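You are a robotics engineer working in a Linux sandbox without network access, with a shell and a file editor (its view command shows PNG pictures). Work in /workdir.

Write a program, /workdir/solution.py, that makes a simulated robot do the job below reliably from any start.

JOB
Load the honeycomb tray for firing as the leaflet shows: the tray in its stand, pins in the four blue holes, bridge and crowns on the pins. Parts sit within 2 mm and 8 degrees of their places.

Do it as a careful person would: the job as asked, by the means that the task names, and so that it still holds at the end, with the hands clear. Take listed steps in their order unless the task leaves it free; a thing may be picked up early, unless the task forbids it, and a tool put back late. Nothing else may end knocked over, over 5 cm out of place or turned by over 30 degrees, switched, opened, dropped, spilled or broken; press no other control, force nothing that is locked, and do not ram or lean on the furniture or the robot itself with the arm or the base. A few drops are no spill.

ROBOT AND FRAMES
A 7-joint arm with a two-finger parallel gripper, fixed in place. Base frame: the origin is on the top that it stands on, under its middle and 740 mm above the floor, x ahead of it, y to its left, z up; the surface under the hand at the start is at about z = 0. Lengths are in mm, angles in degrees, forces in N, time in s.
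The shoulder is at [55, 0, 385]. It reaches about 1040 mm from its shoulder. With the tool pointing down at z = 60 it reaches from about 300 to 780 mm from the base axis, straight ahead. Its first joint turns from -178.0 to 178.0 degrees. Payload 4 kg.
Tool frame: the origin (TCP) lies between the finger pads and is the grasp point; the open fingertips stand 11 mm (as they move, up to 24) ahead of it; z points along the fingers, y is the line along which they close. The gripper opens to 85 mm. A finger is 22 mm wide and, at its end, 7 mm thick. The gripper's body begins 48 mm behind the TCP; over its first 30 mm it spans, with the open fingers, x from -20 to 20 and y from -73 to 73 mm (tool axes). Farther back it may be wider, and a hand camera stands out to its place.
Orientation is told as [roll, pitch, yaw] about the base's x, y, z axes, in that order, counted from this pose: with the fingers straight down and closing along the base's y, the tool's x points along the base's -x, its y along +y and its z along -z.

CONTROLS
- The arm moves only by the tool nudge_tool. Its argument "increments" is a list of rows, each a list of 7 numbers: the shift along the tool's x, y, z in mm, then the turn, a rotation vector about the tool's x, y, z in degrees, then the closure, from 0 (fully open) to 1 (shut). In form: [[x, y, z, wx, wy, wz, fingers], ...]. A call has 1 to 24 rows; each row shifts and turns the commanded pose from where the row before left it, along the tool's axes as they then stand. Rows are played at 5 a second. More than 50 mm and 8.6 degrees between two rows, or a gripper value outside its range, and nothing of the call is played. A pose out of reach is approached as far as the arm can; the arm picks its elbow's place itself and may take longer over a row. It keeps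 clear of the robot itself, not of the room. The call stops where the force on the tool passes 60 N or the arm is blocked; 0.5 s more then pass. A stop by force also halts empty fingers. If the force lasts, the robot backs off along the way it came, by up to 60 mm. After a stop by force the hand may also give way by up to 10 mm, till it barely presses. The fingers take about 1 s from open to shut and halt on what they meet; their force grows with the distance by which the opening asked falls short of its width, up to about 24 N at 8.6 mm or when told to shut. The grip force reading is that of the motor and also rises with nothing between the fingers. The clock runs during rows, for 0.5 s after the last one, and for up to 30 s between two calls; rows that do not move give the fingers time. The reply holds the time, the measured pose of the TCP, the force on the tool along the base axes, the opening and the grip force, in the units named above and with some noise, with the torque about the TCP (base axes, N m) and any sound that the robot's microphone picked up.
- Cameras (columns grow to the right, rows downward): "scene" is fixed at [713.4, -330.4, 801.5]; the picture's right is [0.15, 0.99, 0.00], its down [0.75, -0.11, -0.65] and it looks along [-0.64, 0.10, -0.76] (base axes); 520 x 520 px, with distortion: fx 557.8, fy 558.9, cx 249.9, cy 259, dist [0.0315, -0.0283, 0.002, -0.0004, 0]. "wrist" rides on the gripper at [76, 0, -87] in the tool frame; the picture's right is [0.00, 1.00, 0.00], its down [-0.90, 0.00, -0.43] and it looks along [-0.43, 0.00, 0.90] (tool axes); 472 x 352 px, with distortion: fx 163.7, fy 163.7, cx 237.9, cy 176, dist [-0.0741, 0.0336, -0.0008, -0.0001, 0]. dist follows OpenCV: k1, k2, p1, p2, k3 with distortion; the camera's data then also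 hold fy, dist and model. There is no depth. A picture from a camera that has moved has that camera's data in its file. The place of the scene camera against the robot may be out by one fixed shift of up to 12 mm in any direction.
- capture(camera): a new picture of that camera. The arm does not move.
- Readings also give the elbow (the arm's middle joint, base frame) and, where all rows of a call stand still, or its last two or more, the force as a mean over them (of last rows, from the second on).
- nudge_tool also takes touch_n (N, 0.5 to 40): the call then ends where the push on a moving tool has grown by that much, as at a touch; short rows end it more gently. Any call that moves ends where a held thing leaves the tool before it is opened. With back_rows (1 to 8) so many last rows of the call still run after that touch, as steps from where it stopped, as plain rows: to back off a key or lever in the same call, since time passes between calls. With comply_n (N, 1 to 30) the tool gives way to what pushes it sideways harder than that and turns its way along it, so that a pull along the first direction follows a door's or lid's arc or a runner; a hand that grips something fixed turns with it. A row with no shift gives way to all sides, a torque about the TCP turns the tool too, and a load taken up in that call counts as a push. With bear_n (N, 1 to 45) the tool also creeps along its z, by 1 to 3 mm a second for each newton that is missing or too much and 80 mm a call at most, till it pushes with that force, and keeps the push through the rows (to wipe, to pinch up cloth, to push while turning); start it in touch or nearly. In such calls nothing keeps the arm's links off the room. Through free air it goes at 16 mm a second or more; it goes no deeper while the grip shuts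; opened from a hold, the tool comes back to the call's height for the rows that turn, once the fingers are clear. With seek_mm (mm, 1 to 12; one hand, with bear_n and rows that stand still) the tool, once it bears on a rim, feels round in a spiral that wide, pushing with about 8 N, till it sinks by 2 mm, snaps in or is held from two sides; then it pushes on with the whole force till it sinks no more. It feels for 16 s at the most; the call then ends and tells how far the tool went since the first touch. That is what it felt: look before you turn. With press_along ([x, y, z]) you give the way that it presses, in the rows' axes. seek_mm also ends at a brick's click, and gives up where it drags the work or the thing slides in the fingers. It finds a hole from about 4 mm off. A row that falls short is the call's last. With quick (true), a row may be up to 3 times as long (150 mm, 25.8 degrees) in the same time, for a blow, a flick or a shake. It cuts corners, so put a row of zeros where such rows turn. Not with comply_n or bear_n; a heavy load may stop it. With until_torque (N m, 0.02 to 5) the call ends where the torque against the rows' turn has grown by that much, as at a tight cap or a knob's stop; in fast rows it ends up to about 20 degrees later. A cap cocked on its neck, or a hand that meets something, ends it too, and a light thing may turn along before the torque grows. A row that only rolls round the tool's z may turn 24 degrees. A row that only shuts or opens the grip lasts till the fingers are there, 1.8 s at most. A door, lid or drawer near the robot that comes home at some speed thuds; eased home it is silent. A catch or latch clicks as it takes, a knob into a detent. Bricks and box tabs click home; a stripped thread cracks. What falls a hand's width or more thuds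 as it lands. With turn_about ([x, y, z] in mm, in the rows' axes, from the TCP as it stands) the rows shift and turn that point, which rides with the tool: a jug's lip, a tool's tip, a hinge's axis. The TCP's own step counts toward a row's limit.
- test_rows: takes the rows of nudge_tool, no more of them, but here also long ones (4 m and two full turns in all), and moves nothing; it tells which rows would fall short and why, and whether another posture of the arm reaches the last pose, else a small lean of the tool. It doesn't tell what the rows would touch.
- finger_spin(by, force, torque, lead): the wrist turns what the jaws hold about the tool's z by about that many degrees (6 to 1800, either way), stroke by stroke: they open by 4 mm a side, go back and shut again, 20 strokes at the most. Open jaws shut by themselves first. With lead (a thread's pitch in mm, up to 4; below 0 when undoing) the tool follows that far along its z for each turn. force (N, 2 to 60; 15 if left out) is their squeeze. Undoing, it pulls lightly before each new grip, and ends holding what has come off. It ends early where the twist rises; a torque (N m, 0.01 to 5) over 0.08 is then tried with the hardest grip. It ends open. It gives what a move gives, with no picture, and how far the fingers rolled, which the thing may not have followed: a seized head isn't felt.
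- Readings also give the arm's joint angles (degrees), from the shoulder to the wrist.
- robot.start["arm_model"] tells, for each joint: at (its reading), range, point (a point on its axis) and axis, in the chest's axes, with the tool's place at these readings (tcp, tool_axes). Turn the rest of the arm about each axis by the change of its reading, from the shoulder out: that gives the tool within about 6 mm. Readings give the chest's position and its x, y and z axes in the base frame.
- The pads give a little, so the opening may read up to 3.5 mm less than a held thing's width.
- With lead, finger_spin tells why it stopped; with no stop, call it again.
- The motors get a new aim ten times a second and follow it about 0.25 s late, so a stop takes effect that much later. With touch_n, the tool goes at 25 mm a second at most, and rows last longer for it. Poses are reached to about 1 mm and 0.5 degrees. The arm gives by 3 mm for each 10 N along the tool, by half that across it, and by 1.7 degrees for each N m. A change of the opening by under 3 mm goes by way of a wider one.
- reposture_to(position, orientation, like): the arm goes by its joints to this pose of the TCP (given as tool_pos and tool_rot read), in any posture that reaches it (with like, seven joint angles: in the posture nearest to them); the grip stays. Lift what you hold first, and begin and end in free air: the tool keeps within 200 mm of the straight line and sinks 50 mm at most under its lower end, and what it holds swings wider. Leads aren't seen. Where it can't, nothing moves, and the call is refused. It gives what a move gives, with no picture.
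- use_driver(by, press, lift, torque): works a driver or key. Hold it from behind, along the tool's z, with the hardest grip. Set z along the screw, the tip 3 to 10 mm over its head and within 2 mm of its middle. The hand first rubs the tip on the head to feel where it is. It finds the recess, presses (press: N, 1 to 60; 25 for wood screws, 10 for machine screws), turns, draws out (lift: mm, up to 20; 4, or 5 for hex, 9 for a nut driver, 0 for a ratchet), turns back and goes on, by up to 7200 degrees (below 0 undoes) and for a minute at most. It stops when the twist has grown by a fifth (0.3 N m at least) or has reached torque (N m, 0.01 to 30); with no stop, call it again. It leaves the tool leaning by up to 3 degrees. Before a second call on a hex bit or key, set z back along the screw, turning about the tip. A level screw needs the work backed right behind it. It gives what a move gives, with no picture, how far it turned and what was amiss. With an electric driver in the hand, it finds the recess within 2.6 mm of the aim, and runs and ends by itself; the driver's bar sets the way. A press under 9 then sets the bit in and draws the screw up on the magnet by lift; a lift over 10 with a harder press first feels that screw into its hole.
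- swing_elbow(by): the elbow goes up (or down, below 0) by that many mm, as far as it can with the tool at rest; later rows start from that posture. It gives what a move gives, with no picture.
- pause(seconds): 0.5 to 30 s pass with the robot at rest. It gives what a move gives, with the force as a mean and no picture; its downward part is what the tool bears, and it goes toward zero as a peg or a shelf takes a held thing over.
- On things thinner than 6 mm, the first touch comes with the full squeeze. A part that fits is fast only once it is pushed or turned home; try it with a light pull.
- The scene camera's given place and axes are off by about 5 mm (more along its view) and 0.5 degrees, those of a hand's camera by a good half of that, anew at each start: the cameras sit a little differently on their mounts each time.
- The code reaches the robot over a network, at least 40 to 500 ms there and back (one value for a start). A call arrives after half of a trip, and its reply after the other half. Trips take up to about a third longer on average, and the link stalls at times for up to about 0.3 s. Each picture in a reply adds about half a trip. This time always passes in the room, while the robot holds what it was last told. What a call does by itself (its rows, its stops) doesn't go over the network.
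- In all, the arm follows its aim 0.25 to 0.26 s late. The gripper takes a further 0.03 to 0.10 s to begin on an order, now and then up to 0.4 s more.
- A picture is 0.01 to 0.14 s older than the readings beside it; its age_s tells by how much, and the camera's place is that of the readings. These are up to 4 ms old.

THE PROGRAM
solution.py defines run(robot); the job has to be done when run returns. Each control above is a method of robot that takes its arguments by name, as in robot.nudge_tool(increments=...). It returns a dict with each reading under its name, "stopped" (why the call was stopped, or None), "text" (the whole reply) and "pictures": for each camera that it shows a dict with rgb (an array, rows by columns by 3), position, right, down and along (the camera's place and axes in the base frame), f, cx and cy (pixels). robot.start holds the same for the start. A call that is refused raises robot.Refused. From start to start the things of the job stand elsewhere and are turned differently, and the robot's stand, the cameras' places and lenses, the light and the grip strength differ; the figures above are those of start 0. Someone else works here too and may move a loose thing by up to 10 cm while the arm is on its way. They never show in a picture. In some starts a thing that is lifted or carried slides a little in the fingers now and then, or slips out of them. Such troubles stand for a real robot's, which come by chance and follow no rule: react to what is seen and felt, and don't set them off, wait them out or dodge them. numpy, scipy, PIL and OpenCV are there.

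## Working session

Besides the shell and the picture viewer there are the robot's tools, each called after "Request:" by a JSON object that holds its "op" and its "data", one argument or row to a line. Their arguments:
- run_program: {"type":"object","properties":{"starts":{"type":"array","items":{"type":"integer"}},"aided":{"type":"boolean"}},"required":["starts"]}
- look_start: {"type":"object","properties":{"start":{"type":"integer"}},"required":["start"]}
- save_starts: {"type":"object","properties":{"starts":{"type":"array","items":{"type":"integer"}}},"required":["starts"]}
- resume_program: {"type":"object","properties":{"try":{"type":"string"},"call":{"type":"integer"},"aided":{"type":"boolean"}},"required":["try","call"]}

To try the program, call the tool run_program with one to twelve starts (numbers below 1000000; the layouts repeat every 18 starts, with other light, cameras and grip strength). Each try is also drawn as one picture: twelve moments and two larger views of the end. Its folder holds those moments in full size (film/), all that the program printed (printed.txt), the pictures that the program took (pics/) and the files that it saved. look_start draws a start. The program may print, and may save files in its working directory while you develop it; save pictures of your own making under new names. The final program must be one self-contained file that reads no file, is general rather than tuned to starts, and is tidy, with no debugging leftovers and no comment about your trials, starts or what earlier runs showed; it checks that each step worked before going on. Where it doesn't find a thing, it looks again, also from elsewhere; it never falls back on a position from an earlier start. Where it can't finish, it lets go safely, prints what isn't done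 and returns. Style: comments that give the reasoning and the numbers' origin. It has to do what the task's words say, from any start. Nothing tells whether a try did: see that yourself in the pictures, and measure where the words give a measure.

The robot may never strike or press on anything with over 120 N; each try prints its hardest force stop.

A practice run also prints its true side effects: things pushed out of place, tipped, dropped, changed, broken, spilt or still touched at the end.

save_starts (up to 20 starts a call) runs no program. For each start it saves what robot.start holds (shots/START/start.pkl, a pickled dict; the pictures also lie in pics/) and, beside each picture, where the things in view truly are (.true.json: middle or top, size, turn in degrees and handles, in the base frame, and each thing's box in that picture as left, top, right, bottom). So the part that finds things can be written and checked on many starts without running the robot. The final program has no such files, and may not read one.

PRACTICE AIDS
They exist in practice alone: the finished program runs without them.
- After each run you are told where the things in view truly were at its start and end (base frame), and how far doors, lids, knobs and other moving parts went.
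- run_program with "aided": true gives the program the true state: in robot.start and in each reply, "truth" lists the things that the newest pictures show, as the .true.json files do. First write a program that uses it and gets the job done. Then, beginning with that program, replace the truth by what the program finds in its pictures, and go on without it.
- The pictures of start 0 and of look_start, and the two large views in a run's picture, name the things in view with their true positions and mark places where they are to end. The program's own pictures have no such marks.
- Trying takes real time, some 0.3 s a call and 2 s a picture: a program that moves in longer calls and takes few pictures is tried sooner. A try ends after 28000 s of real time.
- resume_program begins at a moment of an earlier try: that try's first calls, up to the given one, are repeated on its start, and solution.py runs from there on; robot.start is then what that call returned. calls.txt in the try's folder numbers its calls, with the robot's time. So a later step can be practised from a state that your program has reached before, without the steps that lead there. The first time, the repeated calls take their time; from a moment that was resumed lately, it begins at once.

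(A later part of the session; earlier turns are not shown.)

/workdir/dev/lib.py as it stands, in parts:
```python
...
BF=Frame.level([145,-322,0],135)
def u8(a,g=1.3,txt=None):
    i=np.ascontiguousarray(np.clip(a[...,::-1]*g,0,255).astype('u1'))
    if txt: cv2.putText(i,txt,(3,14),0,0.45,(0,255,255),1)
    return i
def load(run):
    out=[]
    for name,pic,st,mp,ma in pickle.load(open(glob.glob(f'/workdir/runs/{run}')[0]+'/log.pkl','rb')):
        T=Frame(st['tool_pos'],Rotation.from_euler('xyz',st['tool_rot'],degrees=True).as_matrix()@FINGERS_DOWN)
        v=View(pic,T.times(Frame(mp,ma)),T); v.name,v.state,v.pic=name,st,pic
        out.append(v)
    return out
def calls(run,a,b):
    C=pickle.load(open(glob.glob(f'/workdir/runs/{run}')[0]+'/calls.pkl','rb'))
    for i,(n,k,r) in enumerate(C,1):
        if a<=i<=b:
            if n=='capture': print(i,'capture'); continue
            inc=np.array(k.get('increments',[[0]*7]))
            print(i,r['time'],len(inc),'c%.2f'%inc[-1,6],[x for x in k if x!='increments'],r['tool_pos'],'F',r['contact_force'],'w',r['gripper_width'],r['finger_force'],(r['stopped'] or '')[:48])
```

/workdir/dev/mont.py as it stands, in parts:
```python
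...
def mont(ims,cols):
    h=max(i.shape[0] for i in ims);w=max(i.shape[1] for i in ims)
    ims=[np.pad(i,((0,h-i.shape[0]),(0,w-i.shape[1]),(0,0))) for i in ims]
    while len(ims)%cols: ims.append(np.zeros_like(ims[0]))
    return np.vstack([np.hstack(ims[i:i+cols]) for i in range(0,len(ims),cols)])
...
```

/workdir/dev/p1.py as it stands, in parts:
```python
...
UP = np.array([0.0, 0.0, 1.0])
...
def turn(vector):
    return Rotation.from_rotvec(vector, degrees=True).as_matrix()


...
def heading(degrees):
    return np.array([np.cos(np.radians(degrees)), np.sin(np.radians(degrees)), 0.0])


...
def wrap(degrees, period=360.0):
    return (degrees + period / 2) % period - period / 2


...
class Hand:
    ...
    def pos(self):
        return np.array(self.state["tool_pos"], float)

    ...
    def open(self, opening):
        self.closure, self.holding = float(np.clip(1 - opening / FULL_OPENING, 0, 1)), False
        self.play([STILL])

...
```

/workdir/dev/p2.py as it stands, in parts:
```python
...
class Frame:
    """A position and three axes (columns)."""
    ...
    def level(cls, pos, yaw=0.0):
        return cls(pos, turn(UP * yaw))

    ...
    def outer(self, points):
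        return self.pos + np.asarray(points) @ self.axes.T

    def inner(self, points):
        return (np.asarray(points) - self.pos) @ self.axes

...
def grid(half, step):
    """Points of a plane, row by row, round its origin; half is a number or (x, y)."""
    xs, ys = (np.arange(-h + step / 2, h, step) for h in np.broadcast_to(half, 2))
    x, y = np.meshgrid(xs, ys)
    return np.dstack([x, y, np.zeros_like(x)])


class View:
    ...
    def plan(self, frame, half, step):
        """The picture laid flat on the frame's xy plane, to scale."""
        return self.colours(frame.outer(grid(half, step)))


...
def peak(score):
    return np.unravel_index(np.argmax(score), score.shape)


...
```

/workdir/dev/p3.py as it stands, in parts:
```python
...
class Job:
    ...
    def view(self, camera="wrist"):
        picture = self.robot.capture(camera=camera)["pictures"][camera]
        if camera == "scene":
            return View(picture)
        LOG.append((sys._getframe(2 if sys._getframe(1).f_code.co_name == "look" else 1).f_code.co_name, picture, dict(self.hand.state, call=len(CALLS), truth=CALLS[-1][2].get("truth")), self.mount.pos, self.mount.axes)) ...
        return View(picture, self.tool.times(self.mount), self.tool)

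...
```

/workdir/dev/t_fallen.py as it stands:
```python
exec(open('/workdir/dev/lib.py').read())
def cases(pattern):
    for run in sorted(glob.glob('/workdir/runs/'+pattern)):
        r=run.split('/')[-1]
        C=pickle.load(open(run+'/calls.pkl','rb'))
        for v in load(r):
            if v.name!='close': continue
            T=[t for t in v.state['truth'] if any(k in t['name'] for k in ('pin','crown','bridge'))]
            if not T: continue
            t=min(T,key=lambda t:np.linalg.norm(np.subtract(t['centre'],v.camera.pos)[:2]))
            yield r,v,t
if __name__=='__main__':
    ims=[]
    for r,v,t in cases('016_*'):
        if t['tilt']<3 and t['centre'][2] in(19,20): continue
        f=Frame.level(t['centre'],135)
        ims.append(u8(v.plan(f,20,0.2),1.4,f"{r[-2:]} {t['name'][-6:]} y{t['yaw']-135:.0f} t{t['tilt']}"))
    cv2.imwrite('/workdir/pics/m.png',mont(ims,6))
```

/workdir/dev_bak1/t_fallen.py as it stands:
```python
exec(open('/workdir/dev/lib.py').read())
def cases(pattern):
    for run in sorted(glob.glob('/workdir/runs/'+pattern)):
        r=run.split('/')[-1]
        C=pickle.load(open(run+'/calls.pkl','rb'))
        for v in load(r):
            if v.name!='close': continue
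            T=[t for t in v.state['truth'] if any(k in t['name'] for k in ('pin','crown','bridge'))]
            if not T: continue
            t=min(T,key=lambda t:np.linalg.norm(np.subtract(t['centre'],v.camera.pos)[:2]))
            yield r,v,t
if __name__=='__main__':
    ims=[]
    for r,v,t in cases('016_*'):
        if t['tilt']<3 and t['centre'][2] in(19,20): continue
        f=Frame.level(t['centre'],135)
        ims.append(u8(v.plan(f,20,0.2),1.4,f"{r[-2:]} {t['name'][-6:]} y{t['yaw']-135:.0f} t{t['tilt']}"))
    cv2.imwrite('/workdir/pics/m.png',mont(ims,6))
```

```bash
cd /workdir; for s in 32 41; do echo == $s; sed -n '/^spot/,$p' runs/017_start$s/say.txt | cut -c1-150; done; python3 - <<'E'
import pickle
C=pickle.load(open('/workdir/runs/017_start32/calls.pkl','rb'))
last=None
for i,c in enumerate(C,1):
    for t in c[2].get('truth') or []:
        if 'stand' in t['name'] and (t['centre'],t['yaw'])!=last: last=(t['centre'],t['yaw']); print(i,last)
E
```

```text
== 32
spot [-130.77 -36.42 6.00] -134.50
gripped 9.50 17.80 [0.24 -0.02 21.84] 0.71 [-0.20 -0.90 0.50]
  ! 119  out of reach, approached as far as the arm can: row 6 (row 6: joint 4 at its end (1 is at the shoulder); short by 28.0 mm and 7.0 degrees)
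THING crown [-60.10 -6.36 11.00] 133.00 0
bring [-60.10 -6.36 6.00] 0 -4 0 3.60
   floor at [192.21 -360.22 6.41] [0.30 0.20 0.90]
gripped 9.70 18.70 [-4.58 0.02 25.26] 8.06 [0.10 -0.70 0.30]
THING crown [50.91 -217.79 5.00] 82.00 116
bring [50.91 -217.79 0.00] 30 8 8 2.80
   floor at [262.68 -132.74 0.50] [0.40 -0.10 0.30]
RETRY the fingers closed to 1.7 mm instead of 9.0 mm
  ! 155  out of reach, approached as far as the arm can: row 9 (row 9: joint 4 at its end (1 is at the shoulder); short by 14.0 mm and 7.0 degrees)
THING crown [134.35 -164.05 5.00] 81.00 116
bring [134.35 -164.05 0.00] 30 8 24 2.00
   floor at [165.91 -111.05 1.29] [-0.40 -0.50 0.10]
gripped 10.70 22.30 [9.17 -0.07 26.57] 9.69 [1.10 0.00 0.10]
  ! 165  out of reach, approached as far as the arm can: row 15 (row 15: joint 4 at its end (1 is at the shoulder); short by 0.0 mm and 5.0 degrees)
THING crown [-68.59 7.78 10.00] 58.00 85
bring [-68.59 7.78 6.00] 0 0 0 4.00
   floor at [188.50 -376.58 6.06] [0.40 0.50 1.00]
gripped 11.00 21.90 [-0.33 0.64 25.30] 8.16 [-0.30 -0.70 0.20]
THING crown [4.24 -4.24 42.00] 54.00 83
bring [4.24 -4.24 34.38] 30 8 0 3.20
   floor at [145.62 -316.47 42.43] [0.00 -0.20 0.70]
  ! 195 stopped in row 1: the held thing left the tool
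RETRY it slipped out of the fingers
THING crown [5.66 -5.66 39.00] -114.00 93
bring [5.66 -5.66 34.38] 210 8 0 3.20
   floor at [144.98 -313.99 39.81] [0.10 0.00 2.50]
  ! 207 stopped in row 1: the held thing left the tool
RETRY it slipped out of the fingers
  ! 210  out of reach, approached as far as the arm can: row 13 (row 13: joint 6, 7 at its end (1 is at the shoulder); short by 5.0 mm and 6.0 degrees
THING crown [4.95 -6.36 39.00] -83.00 94
bring [4.95 -6.36 34.38] 180 8 0 3.20
   floor at [145.71 -314.56 39.63] [0.50 0.30 1.90]
RETRY the fingers closed to 0.0 mm instead of 9.0 mm
  ! 222  out of reach, approached as far as the arm can: row 12 (row 12: joint 6, 7 at its end (1 is at the shoulder); short by 4.0 mm and 4.0 degrees
gripped 9.90 17.50 [0.32 0.07 21.63] 0.51 [0.10 -0.20 -0.30]
THING bridge [-53.03 60.10 11.00] 116.00 95
bring [-53.03 60.10 6.00] 0 0 0 4.00
   floor at [140.06 -402.05 6.16] [0.30 -0.30 1.10]
gripped 8.60 18.50 [0.09 0.26 25.30] 8.16 [0.30 0.30 -0.30]
THING bridge [-39.60 -100.41 5.00] 171.00 95
bring [-39.60 -100.41 0.00] 0 0 0 4.00
   floor at [243.79 -279.00 -0.04] [0.30 0.40 0.40]
gripped 9.40 18.70 [0.03 -0.60 25.50] 8.36 [-0.10 -0.40 -0.60]
  ! 265  out of reach, approached as far as the arm can: row 4 (row 4: joint 7 at its end (1 is at the shoulder); short by 17.0 mm and 6.0 degrees)
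THING bridge [-85.56 -65.76 11.00] -171.00 82
bring [-85.56 -65.76 6.00] 0 0 0 4.00
  ! 276  out of reach, approached as far as the arm can: row 1 (row 1: joint 7 at its end (1 is at the shoulder); short by 1.0 mm and 1.0 degrees)
  ! 278  out of reach, approached as far as the arm can: row 1 (row 1: joint 7 at its end (1 is at the shoulder); short by 2.0 mm and 1.0 degrees)
  ! 279  out of reach, approached as far as the arm can: row 1 (row 1: joint 7 at its end (1 is at the shoulder); short by 2.0 mm and 1.0 degrees)
   floor at [251.82 -334.45 5.96] [-0.80 -0.20 1.00]
gripped 9.00 18.00 [0.26 1.40 25.20] 8.06 [0.30 0.20 -0.30]
  ! 284  out of reach, approached as far as the arm can: row 3 (row 3: joint 7 at its end (1 is at the shoulder); short by 4.0 mm and 0.0 degrees)
THING bridge [-145.66 -36.77 11.00] 133.00 95
bring [-145.66 -36.77 6.00] 0 0 0 4.00
   floor at [273.61 -398.84 6.06] [0.20 -0.10 1.00]
gripped 8.70 18.70 [0.16 -0.25 25.10] 7.96 [0.60 -0.10 0.50]
   laid [-0.56 1.80 0.40] [-0.20 0.50 0.50]
gripped 4.50 23.50 [0.13 0.30 9.30] 0.24 [-0.20 -1.50 0.80]
  ! 317  out of reach, approached as far as the arm can: row 6 (row 6: joint 7 at its end (1 is at the shoulder); short by 9.0 mm and 5.0 degrees)
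THING pin [-134.35 -24.04 8.00] -85.00 90
bring [-134.35 -24.04 6.00] 0 0 0 4.00
   floor at [256.50 -400.54 6.04] [0.70 -1.10 1.00]
gripped 4.60 23.30 [-0.64 0.49 25.20] 8.14 [1.00 0.40 0.10]
THING pin [-88.39 -4.95 8.00] 15.00 90
bring [-88.39 -4.95 6.00] 0 0 0 4.00
   floor at [210.95 -381.07 6.24] [-0.60 0.40 1.60]
gripped 4.70 22.80 [-0.59 -0.01 25.10] 8.04 [-0.10 -0.30 0.40]
THING pin [65.76 -38.89 8.00] 47.00 90
bring [65.76 -38.89 6.00] 0 8 8 2.80
   floor at [126.71 -248.98 6.68] [0.70 0.50 0.70]
gripped 4.70 22.70 [7.07 -0.60 25.58] 8.36 [0.40 -0.20 -0.10]
   laid [-0.53 0.59 0.39] [-0.70 0.20 0.80]
== 41
spot [-124.80 -28.78 6.00] -135.00
gripped 9.20 31.30 [0.68 0.05 21.81] 0.71 [0.00 -0.40 0.30]
THING crown [-70.00 -58.69 11.00] 165.00 86
bring [-70.00 -58.69 6.00] 0 0 0 4.00
   floor at [235.70 -330.43 5.96] [-0.10 -0.10 0.10]
gripped 9.00 32.30 [0.40 -0.44 25.30] 8.16 [0.40 0.40 0.50]
THING crown [108.19 10.61 11.00] 104.00 86
bring [108.19 10.61 6.00] 30 8 8 2.80
   floor at [61.15 -253.20 6.28] [0.90 -0.10 0.90]
gripped 11.10 37.80 [8.02 0.04 25.53] 8.38 [1.10 0.10 -0.10]
THING crown [-133.64 -34.65 10.00] 22.00 86
bring [-133.64 -34.65 6.00] 0 0 0 4.00
   floor at [263.87 -392.70 6.16] [0.80 0.60 1.30]
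gripped 10.00 32.10 [-0.36 0.88 25.49] 8.36 [-0.10 -0.30 0.40]
THING crown [-16.26 -3.54 39.00] 34.00 89
bring [-16.26 -3.54 34.78] 0 0 0 4.00
   floor at [158.86 -331.95 35.16] [0.50 0.20 0.50]
gripped 8.50 30.10 [-0.56 0.78 25.61] 8.48 [0.50 0.00 0.10]
THING crown [-125.87 -14.14 10.00] -41.00 119
bring [-125.87 -14.14 6.00] 30 0 0 4.00
   floor at [244.23 -401.42 6.06] [0.00 0.30 1.30]
gripped 9.90 31.10 [0.49 0.23 25.20] 8.06 [0.00 -0.40 0.90]
THING crown [-123.74 -31.82 10.00] 59.00 177
bring [-123.74 -31.82 6.00] 0 0 0 4.00
   floor at [255.12 -386.78 6.06] [-0.70 0.10 1.10]
gripped 9.60 32.90 [0.14 -0.20 25.40] 8.26 [0.70 0.50 0.60]
THING crown [-18.38 -36.77 27.00] 158.00 0
bring [-18.38 -36.77 22.00] 60 -8 0 3.20
   floor at [182.84 -309.27 26.52] [1.10 -0.10 0.60]
RETRY the fingers closed to 0.0 mm instead of 9.0 mm
gripped 10.00 29.10 [-0.21 -0.19 21.58] 0.41 [0.10 0.30 0.40]
THING bridge [-107.48 -36.77 10.00] -164.00 177
bring [-107.48 -36.77 6.00] 0 0 0 4.00
   floor at [247.10 -372.26 6.06] [-0.20 -0.30 0.00]
gripped 10.10 30.60 [0.13 -0.13 25.10] 7.96 [1.10 0.30 0.40]
THING bridge [-130.11 -41.01 11.00] 142.00 92
bring [-130.11 -41.01 6.00] 0 0 0 4.00
   floor at [266.23 -386.14 6.06] [-0.60 -0.80 0.80]
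gripped 8.90 31.70 [-0.69 -0.66 25.10] 7.96 [0.10 0.80 1.10]
THING bridge [-78.49 -37.48 11.00] 82.00 92
bring [-78.49 -37.48 6.00] 0 0 0 4.00
   floor at [226.80 -351.57 6.16] [-1.20 0.50 0.20]
gripped 8.70 31.80 [-0.59 -0.12 25.31] 8.16 [0.80 -0.30 0.70]
THING bridge [-131.52 -57.98 11.00] -142.00 114
bring [-131.52 -57.98 6.00] 0 0 0 4.00
   floor at [279.32 -373.70 6.16] [0.20 -0.80 1.00]
gripped 8.80 32.90 [-0.64 0.14 24.90] 7.76 [0.00 -0.10 -0.40]
   laid [-0.38 -1.62 0.30] [0.10 -0.40 1.00]
gripped 4.70 42.30 [-0.12 0.13 9.50] 0.44 [0.20 0.60 0.00]
THING pin [-37.48 -2.12 35.00] 90.00 180
bring [-37.48 -2.12 22.00] 90 -8 0 -4.24
   floor at [173.09 -347.43 26.08] [0.10 1.50 1.10]
RETRY the fingers closed to 17.7 mm instead of 25.0 mm
THING pin [-37.48 -2.12 35.00] 90.00 180
bring [-37.48 -2.12 22.00] 90 -8 0 -4.24
   floor at [173.29 -347.01 26.15] [0.30 0.40 -0.40]
RETRY the fingers closed to 18.1 mm instead of 25.0 mm
THING pin [-37.48 -2.12 35.00] 90.00 180
bring [-37.48 -2.12 22.00] 90 -8 0 -2.23
   floor at [174.08 -347.67 21.47] [0.90 0.20 0.20]
RETRY the fingers closed to 17.9 mm instead of 25.0 mm
1 ([145.0, -322.0, 16.0], 135.0)
172 ([138.0, -327.0, 16.0], 146.0)
```

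```bash
cd /workdir; python3 - <<'E'
exec(open('/workdir/dev/lib.py').read())
C=pickle.load(open('/workdir/runs/017_start32/calls.pkl','rb'))
print(C[160][2].keys())
for i in list(range(116,124))+list(range(153,173))+list(range(207,213))+list(range(219,226))+list(range(262,268))+[276,284,300,317,360]:
    n,k,r=C[i-1]
    if n!='capture': print(i,BF.inner(r['tool_pos']),r['tool_rot'],r['joint angles'],r['contact_force'],(r['stopped'] or '')[:20])
E
python3 - <<'E'
import pickle
s=pickle.load(open('/workdir/shots/0/start.pkl','rb')); print(s['arm_model']); print(s.keys())
E
```

```text
dict_keys(['stopped', 'text', 'time', 'tool_pos', 'tool_rot', 'contact_force', 'moment', 'gripper_width', 'finger_force', 'joint angles', 'elbow', "joints allow a turn about the tool's z of", 'chest position', 'chest axes', 'truth'])
116 [88.88 34.72 35.8 ] [0.0, -4.2, 135.4] [-84.5, 49.4, 4.2, 134.3, 27.2, -0.7, 15.5] [-0.2, -0.9, 0.5] 
117 [88.67 34.51 47.8 ] [0.0, -4.2, 135.4] [-85.4, 47.2, 2.9, 134.5, 27.2, 1.5, 15.5] [0.0, 0.0, -0.4] 
118 [89.31 34.72 94.8 ] [0.1, -4.2, 135.4] [-90.1, 38.4, -3.3, 134.5, 26.2, 11.3, 17.0] [-1.4, -0.7, 1.2] 
119 [-49.85  -9.69  95.2 ] [2.6, 27.4, 127.6] [-123.4, 95.6, -86.3, 144.9, 123.3, 87.4, -74.6] [-0.2, 0.7, -0.2] 
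120 [-49.78  -8.49  62.  ] [2.7, 27.4, 127.5] [-124.6, 100.3, -80.3, 144.0, 130.7, 87.0, -73.1] [0.1, 0.6, -0.2] 
121 [-49.78  -8.63  62.1 ] [2.7, 27.4, 127.6] [-124.6, 100.3, -80.3, 144.0, 130.7, 87.0, -73.1] [0.0, -0.6, 0.3] 
122 [-50.2   -8.91  95.5 ] [2.7, 27.4, 127.6] [-123.5, 94.9, -85.8, 144.8, 123.4, 86.6, -74.9] [0.3, -0.6, -0.4] 
123 [-62.79  17.25 106.4 ] [0.2, 0.0, 135.6] [-116.3, 81.8, -85.4, 114.9, 84.6, 82.5, -42.4] [-0.1, -0.2, 0.0] 
153 [  30.69 -269.27  105.9 ] [0.0, 0.1, 15.5] [-22.8, 35.3, 1.2, 138.6, -6.3, 6.2, -134.5] [0.5, 0.2, 0.2] 
155 [  54.8  -172.89   58.7 ] [0.2, 0.5, -37.9] [-90.1, 95.8, -85.9, 144.8, -83.8, -92.2, -92.7] [0.4, 0.2, -0.3] 
157 [  54.8  -172.89   58.7 ] [0.2, 0.5, -37.8] [-90.0, 95.7, -85.9, 144.8, -83.8, -92.2, -92.7] [0.1, -0.5, 0.1] 
158 [ 131.95 -162.63   95.3 ] [0.0, -24.0, 110.9] [-103.0, 100.3, -94.0, 137.4, -109.4, -94.3, 74.2] [0.4, -0.2, -0.4] 
159 [ 132.16 -162.99   55.2 ] [0.0, -24.1, 110.8] [-104.4, 104.7, -87.2, 136.7, -101.4, -93.6, 76.5] [-0.5, -0.8, -0.6] 
160 [ 132.09 -162.92   26.6 ] [0.0, -24.0, 110.8] [-105.5, 107.5, -82.2, 135.7, -95.9, -92.7, 78.5] [-0.4, -0.5, 0.1] stopped in row 17: t
161 [ 132.3  -162.99   27.7 ] [0.0, -24.0, 110.9] [-105.5, 107.3, -82.3, 135.7, -96.1, -92.7, 78.5] [0.7, 0.7, 0.7] 
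162 [ 132.16 -162.99   28.  ] [0.0, -24.0, 110.9] [-105.5, 107.3, -82.3, 135.7, -96.2, -92.7, 78.5] [1.1, 0.0, 0.1] 
163 [ 131.8 -163.2   39.8] [0.0, -23.9, 110.9] [-104.9, 105.5, -83.8, 136.2, -98.4, -92.2, 77.7] [-0.4, 0.9, 0.2] 
164 [ 132.51 -163.2    95.  ] [0.0, -24.0, 110.9] [-103.3, 96.8, -90.7, 137.5, -109.3, -89.8, 75.8] [-0.4, -0.3, -0.6] 
165 [ -6.15  -5.59 129.6 ] [4.0, 19.9, 105.9] [-115.2, 78.2, -86.5, 145.2, -75.7, -87.3, 73.7] [-0.5, 0.2, -0.8] 
166 [-22.91 -16.97 111.8 ] [4.0, 19.8, 105.9] [-110.7, 80.4, -82.7, 143.3, -72.2, -87.8, 71.0] [-0.3, -0.7, 0.6] 
167 [-23.33 -17.68  62.2 ] [4.0, 19.8, 105.9] [-109.5, 86.6, -73.2, 143.1, -61.1, -87.8, 68.5] [0.7, 0.1, -0.4] 
168 [-23.26 -17.75  62.3 ] [3.9, 19.8, 105.9] [-109.5, 86.6, -73.2, 143.1, -61.1, -87.7, 68.5] [0.3, -0.4, 0.8] 
169 [-22.84 -17.47  95.2 ] [4.0, 19.8, 105.9] [-109.8, 80.4, -77.6, 143.6, -68.1, -85.3, 68.9] [0.6, -0.2, 0.3] 
170 [-12.94 -96.94 106.8 ] [0.1, 0.1, 135.7] [-104.9, 78.5, -84.2, 131.4, -94.7, -78.2, 110.2] [0.1, 0.9, 1.1] 
172 [ 6.86  3.46 60.4 ] [-0.4, 0.1, 135.3] [-122.1, 84.3, -78.3, 127.7, -87.6, -76.9, 130.0] [3.7, 3.0, 5.0] 
207 [ 11.17 -10.18  66.7 ] [0.0, -0.2, 95.9] [-119.9, 80.8, -76.4, 129.7, -88.7, -73.8, 87.1] [-0.4, -0.7, 0.0] stopped in row 1: th
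208 [ 11.1  -10.25  66.6 ] [0.0, -0.2, 95.9] [-119.9, 80.8, -76.4, 129.6, -88.7, -73.8, 87.1] [-0.1, 0.6, 0.3] 
209 [ 11.17 -10.32  94.3 ] [0.0, -0.1, 95.9] [-120.5, 76.8, -79.4, 129.6, -93.8, -73.6, 88.6] [-1.1, -0.7, 0.7] 
210 [ 77.15  15.34 104.3 ] [0.2, 0.0, -177.7] [-127.1, 107.6, -111.7, 137.0, -93.1, -117.5, 175.1] [0.1, 1.1, -0.4] 
212 [77.85  9.69 88.2 ] [-0.3, -0.3, 150.6] [-131.4, 94.5, -94.1, 137.3, -90.3, -96.1, 144.8] [0.4, 0.1, 0.5] 
219 [  9.9 -12.3  66.9] [-0.2, 0.0, 97.3] [-120.7, 94.4, -89.0, 129.8, -86.0, -91.8, 88.3] [1.8, 1.8, 5.7] 
220 [  9.83 -12.37  67.  ] [-0.2, 0.0, 97.3] [-120.7, 94.3, -88.9, 129.8, -86.0, -91.7, 88.3] [-0.6, 0.0, 0.2] 
221 [  9.83 -12.8   94.5 ] [0.2, -0.2, 97.4] [-120.2, 90.2, -91.7, 129.5, -91.2, -91.6, 88.0] [1.3, 0.5, 0.1] 
222 [76.58 25.67 96.1 ] [0.1, -0.2, 178.7] [-128.9, 108.6, -110.3, 135.8, -90.6, -117.4, 175.0] [1.0, 1.4, 0.2] 
224 [76.44 25.81 96.2 ] [0.2, -0.2, 179.0] [-128.9, 108.6, -110.2, 135.8, -90.6, -117.3, 175.3] [-0.6, 0.2, -0.7] 
225 [109.6  -24.18  95.5 ] [0.0, -4.2, 135.3] [-126.6, 90.7, -92.6, 142.8, -95.4, -94.2, 119.0] [0.6, -0.4, -0.1] 
262 [-40.09 -99.91  25.5 ] [-0.2, -0.3, 171.1] [-102.0, 91.1, -77.0, 125.8, -81.7, -80.3, 146.4] [-0.1, -0.4, -0.6] 
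263 [ -39.53 -100.06   37.4 ] [-0.1, -0.3, 171.1] [-102.0, 89.5, -78.1, 126.2, -83.6, -80.2, 146.4] [0.4, -0.5, -0.8] 
264 [-39.53 -99.63  95.6 ] [-0.2, -0.3, 171.1] [-102.5, 81.5, -83.8, 126.5, -93.5, -80.1, 147.9] [-0.1, -0.1, -0.3] 
265 [-83.86 -68.73  95.1 ] [0.6, -1.9, -169.6] [-101.6, 95.5, -97.0, 117.2, -87.8, -100.7, 175.3] [0.0, 0.1, 0.2] 
266 [-83.51 -68.24  62.1 ] [0.6, -2.0, -169.6] [-102.2, 98.1, -92.7, 117.3, -83.5, -98.1, 175.8] [-0.6, -0.3, -0.3] 
267 [-84.07 -69.08  61.2 ] [0.6, -1.9, -169.7] [-102.2, 96.6, -91.0, 117.3, -84.1, -95.9, 175.5] [0.0, -0.4, 0.5] 
276 [-84.64 -65.55  61.7 ] [0.0, -0.2, -171.7] [-104.2, 90.6, -85.2, 117.0, -87.3, -86.2, 175.4] [-0.4, -0.4, -0.3] 
284 [-83.86 -65.48  69.8 ] [0.2, -0.2, -171.5] [-103.6, 82.4, -78.7, 117.5, -91.4, -76.6, 175.6] [-0.1, 0.1, -0.1] 
300 [-145.38  -36.63   42.9 ] [0.2, 0.6, 132.8] [-102.1, 89.2, -80.7, 104.6, -87.7, -80.5, 130.2] [0.0, 0.1, 0.5] 
317 [-135.91  -30.26   94.3 ] [-1.2, 17.7, 171.3] [-117.4, 93.2, -91.6, 113.7, -87.4, -75.0, 175.3] [-0.2, -1.8, 0.0] 
360 [ 69.23 -38.68  31.6 ] [0.0, -7.8, 135.2] [-67.6, 50.8, 5.2, 135.8, -49.6, 0.7, 76.0] [0.7, 0.5, 0.7] stopped in row 18: t
{'at': [-86.2, 30.91, 3.15, 91.41, -1.92, 57.73, -90.05], 'range': [[-175.0, 175.0], [-126.0, 126.0], [-175.0, 175.0], [2.0, 145.0], [-175.0, 175.0], [-117.0, 117.0], [-175.0, 175.0]], 'point': [[60.0, 0.0, -128.3], [54.6, -0.4, 0.0], [55.4, -108.6, 180.5], [69.0, -216.3, 360.8], [75.6, -392.5, 249.4], [75.9, -482.0, 192.8], [76.1, -482.1, 25.4]], 'axis': [[0.0, 0.0, 1.0], [0.9978, 0.0663, 0.0], [-0.0341, 0.5126, -0.8579], [0.9994, 0.0192, -0.0282], [-0.0011, 0.8456, 0.5339], [1.0, 0.0013, 0.0], [0.0, 0.0001, 1.0]], 'slides': [False, False, False, False, False, False, False], 'tcp': [76.1, -482.1, -116.7], 'tool_axes':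 [[-1.0, -0.0004, 0.0], [-0.0004, 1.0, -0.0001], [0.0, -0.0001, -1.0]]}
dict_keys(['stopped', 'text', 'time', 'tool_pos', 'tool_rot', 'contact_force', 'moment', 'gripper_width', 'finger_force', 'joint angles', 'elbow', 'chest position', 'chest axes', 'pictures', 'arm_model'])
```

```bash
cd /workdir; python3 - <<'E'
exec(open('/workdir/dev/t_fallen.py').read().split("if __name__")[0])
ims=[]
for r,v,t in cases('017_*'):
    f=Frame.level(t['centre'],135)
    ims.append(u8(v.plan(f,16,0.2),1.3,f"{r[-2:]} {t['name'][-5:]} y{wrap(t['yaw']-135):.0f} t{t['tilt']}"))
cv2.imwrite('/workdir/pics/m.png',mont(ims,7))
E
```

```text
(no output)
```

View /workdir/pics/m.png

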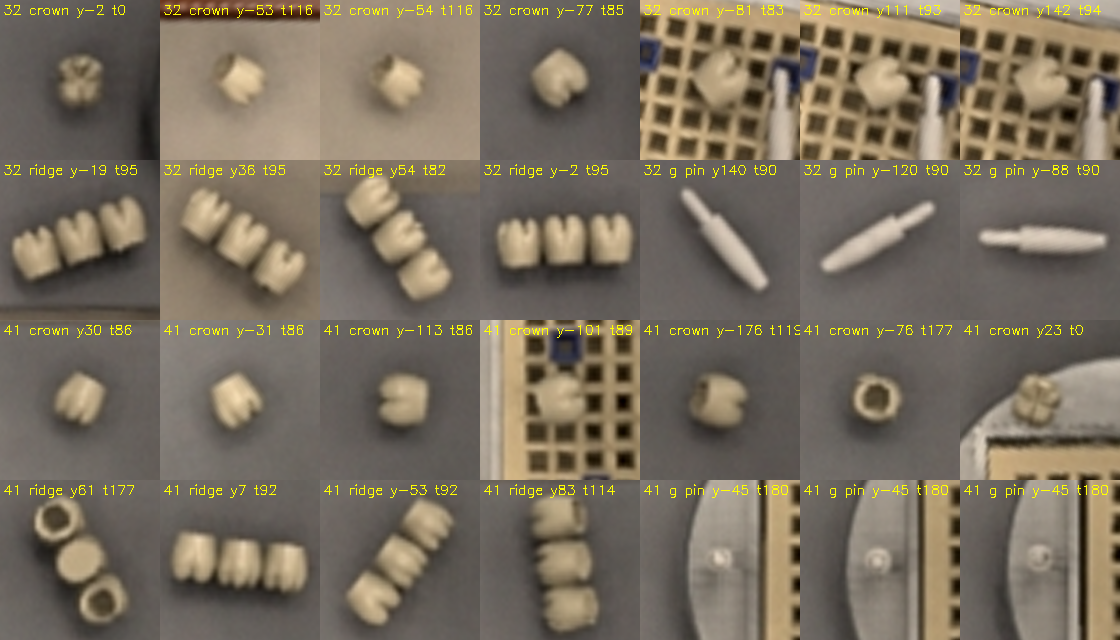

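```bash
cd /workdir; cat > dev/n_find.py <<'E'
def disc(diameter, step):
    size = int(diameter / step) | 1
    return cv2.getStructuringElement(cv2.MORPH_ELLIPSE, (size, size))

SIZES = {"pin": (25.0, 4.8), "crown": (9.4, 9.4), "bridge": (27.0, 9.4)}

def silhouette(kind, yaw, step):
    length, width = SIZES[kind]
    x, y, _ = np.moveaxis(grid(np.ceil(length / 2) + 4, step) @ turn(UP * yaw), -1, 0)
    if kind == "pin":
        inside = np.minimum(np.interp(x, [-12.5, -5.5, -2.5, 4.7, 5.3, 12.5], [1.3, 2.15, 2.4, 2.4, 1.5, 1.5]) - abs(y), length / 2 - abs(x))
    else:
        inside = width / 2 - np.hypot(np.maximum(abs(x) - (length - width) / 2, 0), y)
    shape = np.clip(0.5 + inside / 1.5, 0, 1)
    near = inside > -3.5
    return shape.astype(np.float32), near.astype(np.float32)

def spot_part(view, frame, half, kind, step, allowed, yaws=None, k=0.8):
    rgb, points = view.plan(frame, half, step), frame.outer(grid(half, step))
    if kind == "pin":
        image = np.log(rgb[..., 2] + 8)
    else:
        image = cv2.morphologyEx(np.log(np.maximum(rgb[..., :2].mean(-1) - k * rgb[..., 2], 0) + 12), cv2.MORPH_OPEN, disc(5, step))
    best = (-np.inf, None)
    for yaw in {"pin": range(0, 360, 10), "bridge": range(0, 180, 10), "crown": [0]}[kind]:
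        shape, near = silhouette(kind, yaw, step)
        near /= near.sum()
        shape -= (shape * near).sum()
        shape *= near / np.sqrt((shape * shape * near).sum())
        match, mean, square = (cv2.filter2D(a, -1, b) for a, b in ((image, shape), (image, near), (image * image, near)))
        score = match / np.sqrt(np.maximum(square - mean * mean, 0) + 0.08 ** 2) * allowed(points)
        at = peak(score)
        if score[at] > best[0]:
            best = (score[at], Frame.level(points[at] - frame.axes @ [step / 2, step / 2, 0], frame.yaw + yaw))
    return best[1], best[0]
E
cat > dev/t_find.py <<'E'
exec(open('/workdir/dev/lib.py').read()); exec(open('/workdir/dev/n_find.py').read())
def floor(p):
    b=BF.inner(p)
    return 35 if abs(b[:2]).max()<30 else 22 if np.hypot(*b[:2])<46 else 6 if abs(b[0])<200 and abs(b[1])<75 else 0
H=BF.outer([[x,35,0] for x in(-86,-118,-150,-182)]+[[90,35,0],[130,35,0],[101,-25,0],[110,-25,0],[119,-25,0]])
for run in sorted(glob.glob('/workdir/runs/01[67]_*')):
    r=run.split('/')[-1]
    for v in load(r):
        if v.name not in sys.argv[1].split(','): continue
        if v.camera.pos[2]>250: continue
        for kind in SIZES:
            T=[t for t in v.state['truth'] if kind in t['name'] and not(t['tilt']<6 and (t['centre'][2] in(19,20) or t['centre'][2]in(39,40) and kind=='pin'))]
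            res=[]
            for z in (6,35):
                f=Frame.level([*v.camera.pos[:2],z+SIZES[kind][1]/2],135)
                def allowed(p):
                    b=BF.inner(p); tr=abs(b[...,:2]).max(-1)<30
                    ok=(tr if z==35 else ~tr)&(b[...,1]<105)&(np.linalg.norm((p[...,None,:]-H)[...,:2],axis=-1).min(-1)>5)
                    c=f.inner(p)
                    return ok&(abs(c[...,0])<55)&(abs(c[...,1])<150)
                res.append(spot_part(v,f,(72,168),kind,1.0,allowed))
            fr,s=max(res,key=lambda x:x[1])
            inview=[t for t in T if abs(BF.inner(t['centre'])[0]-BF.inner(v.camera.pos)[0])<50]
            d=min([np.linalg.norm((fr.pos-t['centre'])[:2]) for t in T],default=999)
            if inview or s>0.5: print(r,v.name,kind,'HIT ' if d<9 else 'MISS' if inview else 'fals','%.2f'%s,BF.inner(fr.pos),[BF.inner(t['centre']) for t in inview] if d>=9 else '%.1f'%d)
E
time python3 dev/t_find.py survey,far | sort -k3,4 -s | cut -c1-150 > /tmp/o.txt; awk '{print $3,$4}' /tmp/o.txt | uniq -c; grep -v HIT /tmp/o.txt | head -70; for k in pin crown bridge; do grep "$k HIT" /tmp/o.txt | awk '{printf "%s ", $5}'; echo; done
```

```text
Still running in the background as job /tmp/bash_jobs.1000/7c69ecbb019c (pid 3841).
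```

```bash
kill -- -$(cat /tmp/bash_jobs.1000/7c69ecbb019c/pid); cd /workdir; python3 - <<'E'
p=open('dev/n_find.py').read()
p=p.replace("    best = (-np.inf, None)\n","    best, allowed = (-np.inf, None), allowed(points)\n").replace("* allowed(points)\n        at","* allowed\n        at")
open('dev/n_find.py','w').write(p)
E
time timeout 500 python3 dev/t_find.py survey,far | sort -k3,4 -s | cut -c1-150 > /tmp/o.txt; awk '{print $3,$4}' /tmp/o.txt | uniq -c; grep -v HIT /tmp/o.txt | head -70; for k in pin crown bridge; do grep "$k HIT" /tmp/o.txt | awk '{printf "%s ", $5}'; echo; done
```

```text
     15 bridge HIT
      4 bridge MISS
     36 bridge fals
     24 crown HIT
      2 crown MISS
     27 crown fals
     12 pin HIT
      4 pin MISS
     24 pin fals
016_start33 survey bridge MISS 0.64 [ 35.73 -16.55  10.7 ] [array([24.04,  2.83, 39.  ])]
016_start37 survey bridge MISS 0.55 [148.21 -75.68  10.7 ] [array([111.02, -23.33,  22.  ])]
016_start37 survey bridge MISS 0.61 [ 35.23 -16.8   10.7 ] [array([111.02, -23.33,  22.  ])]
017_start32 far bridge MISS 0.65 [37.71 -1.42 10.7 ] [array([ 55.86, -65.76,  11.  ])]
016_start33 survey bridge fals 0.55 [155.27 -76.14  10.7 ] []
016_start33 survey bridge fals 0.65 [-35.07 -14.9   10.7 ] []
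016_start34 survey bridge fals 0.66 [-12.89  30.29  10.7 ] []
016_start34 survey bridge fals 0.69 [-35.17 -15.55  10.7 ] []
016_start35 survey bridge fals 0.57 [143.54 -75.83  10.7 ] []
016_start35 survey bridge fals 0.64 [ 4.31 29.55 10.7 ] []
016_start35 survey bridge fals 0.66 [-12.49  29.98  10.7 ] []
016_start35 survey bridge fals 0.66 [-34.78 -15.33  10.7 ] []
016_start36 survey bridge fals 0.61 [-19.62 -30.89  10.7 ] []
016_start36 survey bridge fals 0.65 [-34.59 -16.86  10.7 ] []
016_start37 survey bridge fals 0.66 [-11.15  30.27  10.7 ] []
016_start37 survey bridge fals 0.67 [-35.42 -15.44  10.7 ] []
016_start38 survey bridge fals 0.69 [-12.82  30.13  10.7 ] []
016_start38 survey bridge fals 0.67 [-33.56 -19.18  10.7 ] []
016_start39 survey bridge fals 0.59 [105.02 -28.19  10.7 ] []
016_start39 survey bridge fals 0.66 [ 35.68 -17.59  10.7 ] []
016_start39 survey bridge fals 0.66 [-12.03  29.6   10.7 ] []
016_start39 survey bridge fals 0.67 [-33.89 -15.78  10.7 ] []
016_start39 survey bridge fals 0.51 [-101.54    3.71   10.7 ] []
017_start32 far bridge fals 0.62 [-12.   -31.28  10.7 ] []
017_start32 far bridge fals 0.60 [  15.68 -329.43   10.7 ] []
017_start32 far bridge fals 0.66 [-34.36 -11.13  10.7 ] []
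017_start32 far bridge fals 0.64 [-30.98  20.63  10.7 ] []
017_start32 far bridge fals 0.61 [ 34.63 -12.44  10.7 ] []
017_start32 far bridge fals 0.64 [-19.02  41.99  10.7 ] []
017_start32 far bridge fals 0.51 [-89.37  -4.77  10.7 ] []
017_start41 far bridge fals 0.64 [-5.1  39.69 10.7 ] []
017_start41 far bridge fals 0.72 [113.21 -29.65  10.7 ] []
017_start41 far bridge fals 0.50 [-133.94  -28.58   10.7 ] []
017_start41 far bridge fals 0.66 [-3.91 33.88 10.7 ] []
017_start41 far bridge fals 0.50 [-120.19  -15.67   10.7 ] []
017_start41 far bridge fals 0.72 [-34.01 -16.4   10.7 ] []
017_start41 far bridge fals 0.66 [-12.5   37.42  10.7 ] []
017_start41 far bridge fals 0.58 [ 22.78 -16.62  39.7 ] []
017_start41 far bridge fals 0.64 [ -6.69 -40.04  10.7 ] []
017_start41 far bridge fals 0.64 [-9.69 35.19 10.7 ] []
016_start33 survey crown MISS 0.71 [15.66  1.51 39.7 ] [array([ -2.12, -12.02,  40.  ])]
016_start38 survey crown MISS 0.66 [103.    11.84  10.7 ] [array([86.97, 20.51, 10.  ])]
016_start33 survey crown fals 0.54 [-32.07 -22.9   10.7 ] []
016_start34 survey crown fals 0.56 [-18.17  24.45  39.7 ] []
016_start35 survey crown fals 0.65 [87.54 39.17 10.7 ] []
016_start35 survey crown fals 0.66 [93.31 38.55 10.7 ] []
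016_start35 survey crown fals 0.59 [-21.49  29.98  10.7 ] []
016_start35 survey crown fals 0.54 [-64.78  26.67  10.7 ] []
016_start36 survey crown fals 0.72 [101.5    5.49  10.7 ] []
016_start36 survey crown fals 0.52 [-25.59 -23.86  39.7 ] []
016_start37 survey crown fals 0.56 [-21.15  30.27  10.7 ] []
016_start37 survey crown fals 0.60 [-32.42 -23.44  10.7 ] []
016_start38 survey crown fals 0.63 [-22.82  30.13  10.7 ] []
016_start38 survey crown fals 0.54 [-18.56  24.82  39.7 ] []
016_start39 survey crown fals 0.73 [93.68 37.41 10.7 ] []
016_start39 survey crown fals 0.54 [-21.03  29.6   10.7 ] []
016_start39 survey crown fals 0.56 [-32.89 -22.78  10.7 ] []
016_start39 survey crown fals 0.55 [-186.54   37.71   10.7 ] []
016_start39 survey crown fals 0.50 [-178.41   37.63   10.7 ] []
017_start32 far crown fals 0.76 [-62.07  62.59  10.7 ] []
017_start32 far crown fals 0.73 [-79.45 -58.77  10.7 ] []
017_start32 far crown fals 0.76 [-154.69  -36.74   10.7 ] []
017_start32 far crown fals 0.50 [-134.21  -25.45   10.7 ] []
017_start32 far crown fals 0.52 [-89.37  -5.77  10.7 ] []
017_start32 far crown fals 0.64 [134.71  35.58  10.7 ] []
017_start41 far crown fals 0.83 [-108.22  -37.51   10.7 ] []
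017_start41 far crown fals 0.76 [-140.01  -42.28   10.7 ] []
017_start41 far crown fals 0.72 [-83.7  -31.49  10.7 ] []
017_start41 far crown fals 0.73 [-129.59  -48.64   10.7 ] []
016_start35 survey pin MISS 0.56 [25.31 -1.45 37.4 ] [array([  67.18, -106.77,    3.  ])]
0.87 0.64 0.65 0.86 0.85 0.74 0.62 0.73 0.74 0.87 0.90 0.78 
0.91 0.88 0.90 0.59 0.91 0.81 0.90 0.92 0.89 0.90 0.72 0.68 0.76 0.70 0.92 0.92 0.92 0.76 0.87 0.83 0.74 0.58 0.60 0.63 
0.67 0.90 0.90 0.88 0.86 0.72 0.71 0.87 0.69 0.69 0.88 0.74 0.86 0.85 0.87 
real	2m32.701s
user	2m27.279s
sys	0m4.912s
```

```bash
cd /workdir; sed -i 's/disc(5, step)/disc(6.5, step)/' dev/n_find.py; cat > dev/t_find.py <<'E'
exec(open('/workdir/dev/lib.py').read()); exec(open('/workdir/dev/n_find.py').read())
cv2.setNumThreads(1)
def floor(p):
    b=BF.inner(p); r=np.hypot(b[...,0],b[...,1])
    return np.select([abs(b[...,:2]).max(-1)<30,r<46,(abs(b[...,0])<200)&(abs(b[...,1])<75)],[35,22,6],0)
H=BF.outer([[x,35,z] for x in(-86,-118,-150,-182) for z in (15,23,32)]+[[90,35,19],[130,35,19],[101,-25,19],[110,-25,19],[119,-25,19]])
def isloose(t): return any(k in t['name'] for k in SIZES) and not(t['tilt']<6 and (t['centre'][2] in(19,20,51) or t['centre'][2]in(39,40) and 'pin' in t['name']))
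def run_view(r,v,planes,half,step):
    for kind in SIZES:
        T=[t for t in v.state['truth'] if kind in t['name'] and isloose(t)]
        O=[np.array(t['centre'])+s*heading(t['yaw']) for t in v.state['truth'] if any(k in t['name'] for k in SIZES) and not any(t is u for u in T) for s in ((-9,0,9) if 'bridge' in t['name'] else (0,))]
        O=[o+UP*dz for o in O for dz in ((0,6,12) if o[2] in (39,40) else (0,))]
        res=[]
        for z in planes:
            f=Frame.level([*v.camera.pos[:2],z+SIZES[kind][1]/2],135)
            def allowed(p):
                c=v.camera.pos
                ok=(floor(p)==z) if z>6 else (floor(p)<=6)
                for h in (22,35):
                    if h>z: ok&=floor(p+(c-p)*(h-f.pos[2])/(c[2]-f.pos[2]))<h
                for o in list(H)+O:
                    s=c+(o-c)*(c[2]-f.pos[2])/(c[2]-o[2]); ok&=np.linalg.norm(p-s,axis=-1)>6
                q=f.inner(p)
                return ok&(abs(q[...,0])<half[0])&(abs(q[...,1])<half[1])&(BF.inner(p)[...,1]<105)
            res.append(spot_part(v,f,np.add(half,18),kind,step,allowed))
        fr,s=max(res,key=lambda x:x[1])
        inview=[t for t in T if np.all(abs(BF.inner(t['centre'])-BF.inner(v.camera.pos))[:2]<np.array(half)-3) and max(floor(t['centre']),6) in planes]
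        d=min([np.linalg.norm((fr.pos-t['centre'])[:2]) for t in T],default=999)
        if inview or s>0.4: print(r,v.name,kind,'HIT ' if d<9 else 'MISS' if inview else 'fals','%.2f'%s,BF.inner(fr.pos),[BF.inner(t['centre']) for t in inview] if d>=9 else '%.1f'%d,flush=True)
for run in sorted(glob.glob('/workdir/runs/'+sys.argv[1])):
    r=run.split('/')[-1]
    for v in load(r):
        c=BF.inner(v.camera.pos)
        if v.camera.pos[2]>250: continue
        if sys.argv[2]=='board' and v.name in('survey','far'): run_view(r,v,(6,),(54,150),1.0)
        if sys.argv[2]=='tray' and v.name in('survey','view_tray','close') and np.hypot(*c[:2])<(45 if v.name=='close' else 8): run_view(r,v,(22,35),(48,48),1.0)
E
(timeout 500 python3 dev/t_find.py '01[67]_*' board | sort -k3,4 -s | cut -c1-150 > /tmp/o.txt) & (timeout 500 python3 dev/t_find.py '01[5-7]_start[2-4][1-4,9]' tray | sort -k3,4 -s | cut -c1-150 > /tmp/o2.txt); wait; for f in /tmp/o.txt /tmp/o2.txt; do awk '{print $3,$4}' $f | uniq -c; grep MISS $f; for k in pin crown bridge; do for w in HIT fals; do echo -n "$k $w: "; grep "$k $w" $f | awk '{print $5}' | sort -r | head -30 | tr '\n' ' '; echo; done; done; done
```

```text
     14 bridge HIT
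      3 bridge MISS
     25 bridge fals
     15 crown HIT
     16 crown fals
      8 pin HIT
     33 pin fals
016_start37 survey bridge MISS 0.56 [153.21 -76.68  10.7 ] [array([111.02, -23.33,  22.  ])]
016_start37 survey bridge MISS 0.52 [ 47.23 -81.8   10.7 ] [array([111.02, -23.33,  22.  ])]
017_start32 far bridge MISS 0.52 [ 94.71 -81.42  10.7 ] [array([ 55.86, -65.76,  11.  ])]
pin HIT: 0.90 0.87 0.87 0.86 0.85 0.78 0.65 0.43 
pin fals: 0.56 0.49 0.48 0.48 0.45 0.45 0.43 0.43 0.43 0.43 0.43 0.43 0.43 0.43 0.42 0.42 0.42 0.42 0.42 0.42 0.42 0.42 0.42 0.42 0.42 0.42 0.42 0.42 0.42 0.41 
crown HIT: 0.92 0.92 0.92 0.91 0.90 0.90 0.90 0.90 0.90 0.88 0.87 0.83 0.79 0.75 0.63 
crown fals: 0.63 0.48 0.46 0.45 0.44 0.44 0.43 0.43 0.43 0.42 0.42 0.41 0.41 0.41 0.40 0.40 
bridge HIT: 0.90 0.90 0.88 0.88 0.87 0.86 0.86 0.85 0.85 0.73 0.70 0.69 0.66 0.64 
bridge fals: 0.59 0.58 0.57 0.56 0.53 0.52 0.51 0.51 0.51 0.51 0.51 0.51 0.50 0.50 0.50 0.50 0.50 0.50 0.50 0.49 0.49 0.48 0.46 0.45 0.45 
      1 bridge HIT
     68 bridge fals
      8 crown HIT
      3 crown MISS
     58 crown fals
      5 pin HIT
      3 pin MISS
     61 pin fals
017_start41 close crown MISS 0.62 [-24.68 -24.34  39.7 ] [array([-19.09, -36.06,  27.  ])]
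017_start41 close crown MISS 0.55 [-19.81  25.21  39.7 ] [array([-19.09, -36.06,  27.  ])]
017_start41 close crown MISS 0.59 [-17.88  24.01  39.7 ] [array([-19.09, -36.06,  27.  ])]
017_start41 close pin MISS 0.53 [-38.68  14.66  24.4 ] [array([-37.48,  -2.12,  35.  ])]
017_start41 close pin MISS 0.57 [-31.81 -26.79  24.4 ] [array([-37.48,  -2.12,  35.  ])]
017_start41 close pin MISS 0.53 [-21.88  35.01  24.4 ] [array([-37.48,  -2.12,  35.  ])]
pin HIT: 0.68 0.65 0.65 0.64 0.63 
pin fals: 0.55 0.54 0.54 0.54 0.54 0.54 0.53 0.53 0.53 0.53 0.53 0.53 0.53 0.53 0.53 0.53 0.53 0.53 0.53 0.53 0.53 0.53 0.53 0.53 0.53 0.53 0.53 0.52 0.52 0.52 
crown HIT: 0.86 0.80 0.76 0.75 0.71 0.67 0.64 0.62 
crown fals: 0.65 0.65 0.64 0.64 0.64 0.64 0.63 0.62 0.62 0.62 0.61 0.61 0.60 0.60 0.60 0.60 0.60 0.59 0.59 0.59 0.59 0.59 0.59 0.59 0.59 0.58 0.58 0.58 0.58 0.58 
bridge HIT: 0.69 
bridge fals: 0.72 0.69 0.68 0.68 0.68 0.68 0.67 0.67 0.66 0.66 0.66 0.66 0.66 0.65 0.65 0.65 0.65 0.65 0.65 0.65 0.65 0.64 0.64 0.64 0.64 0.64 0.64 0.64 0.64 0.64 
```

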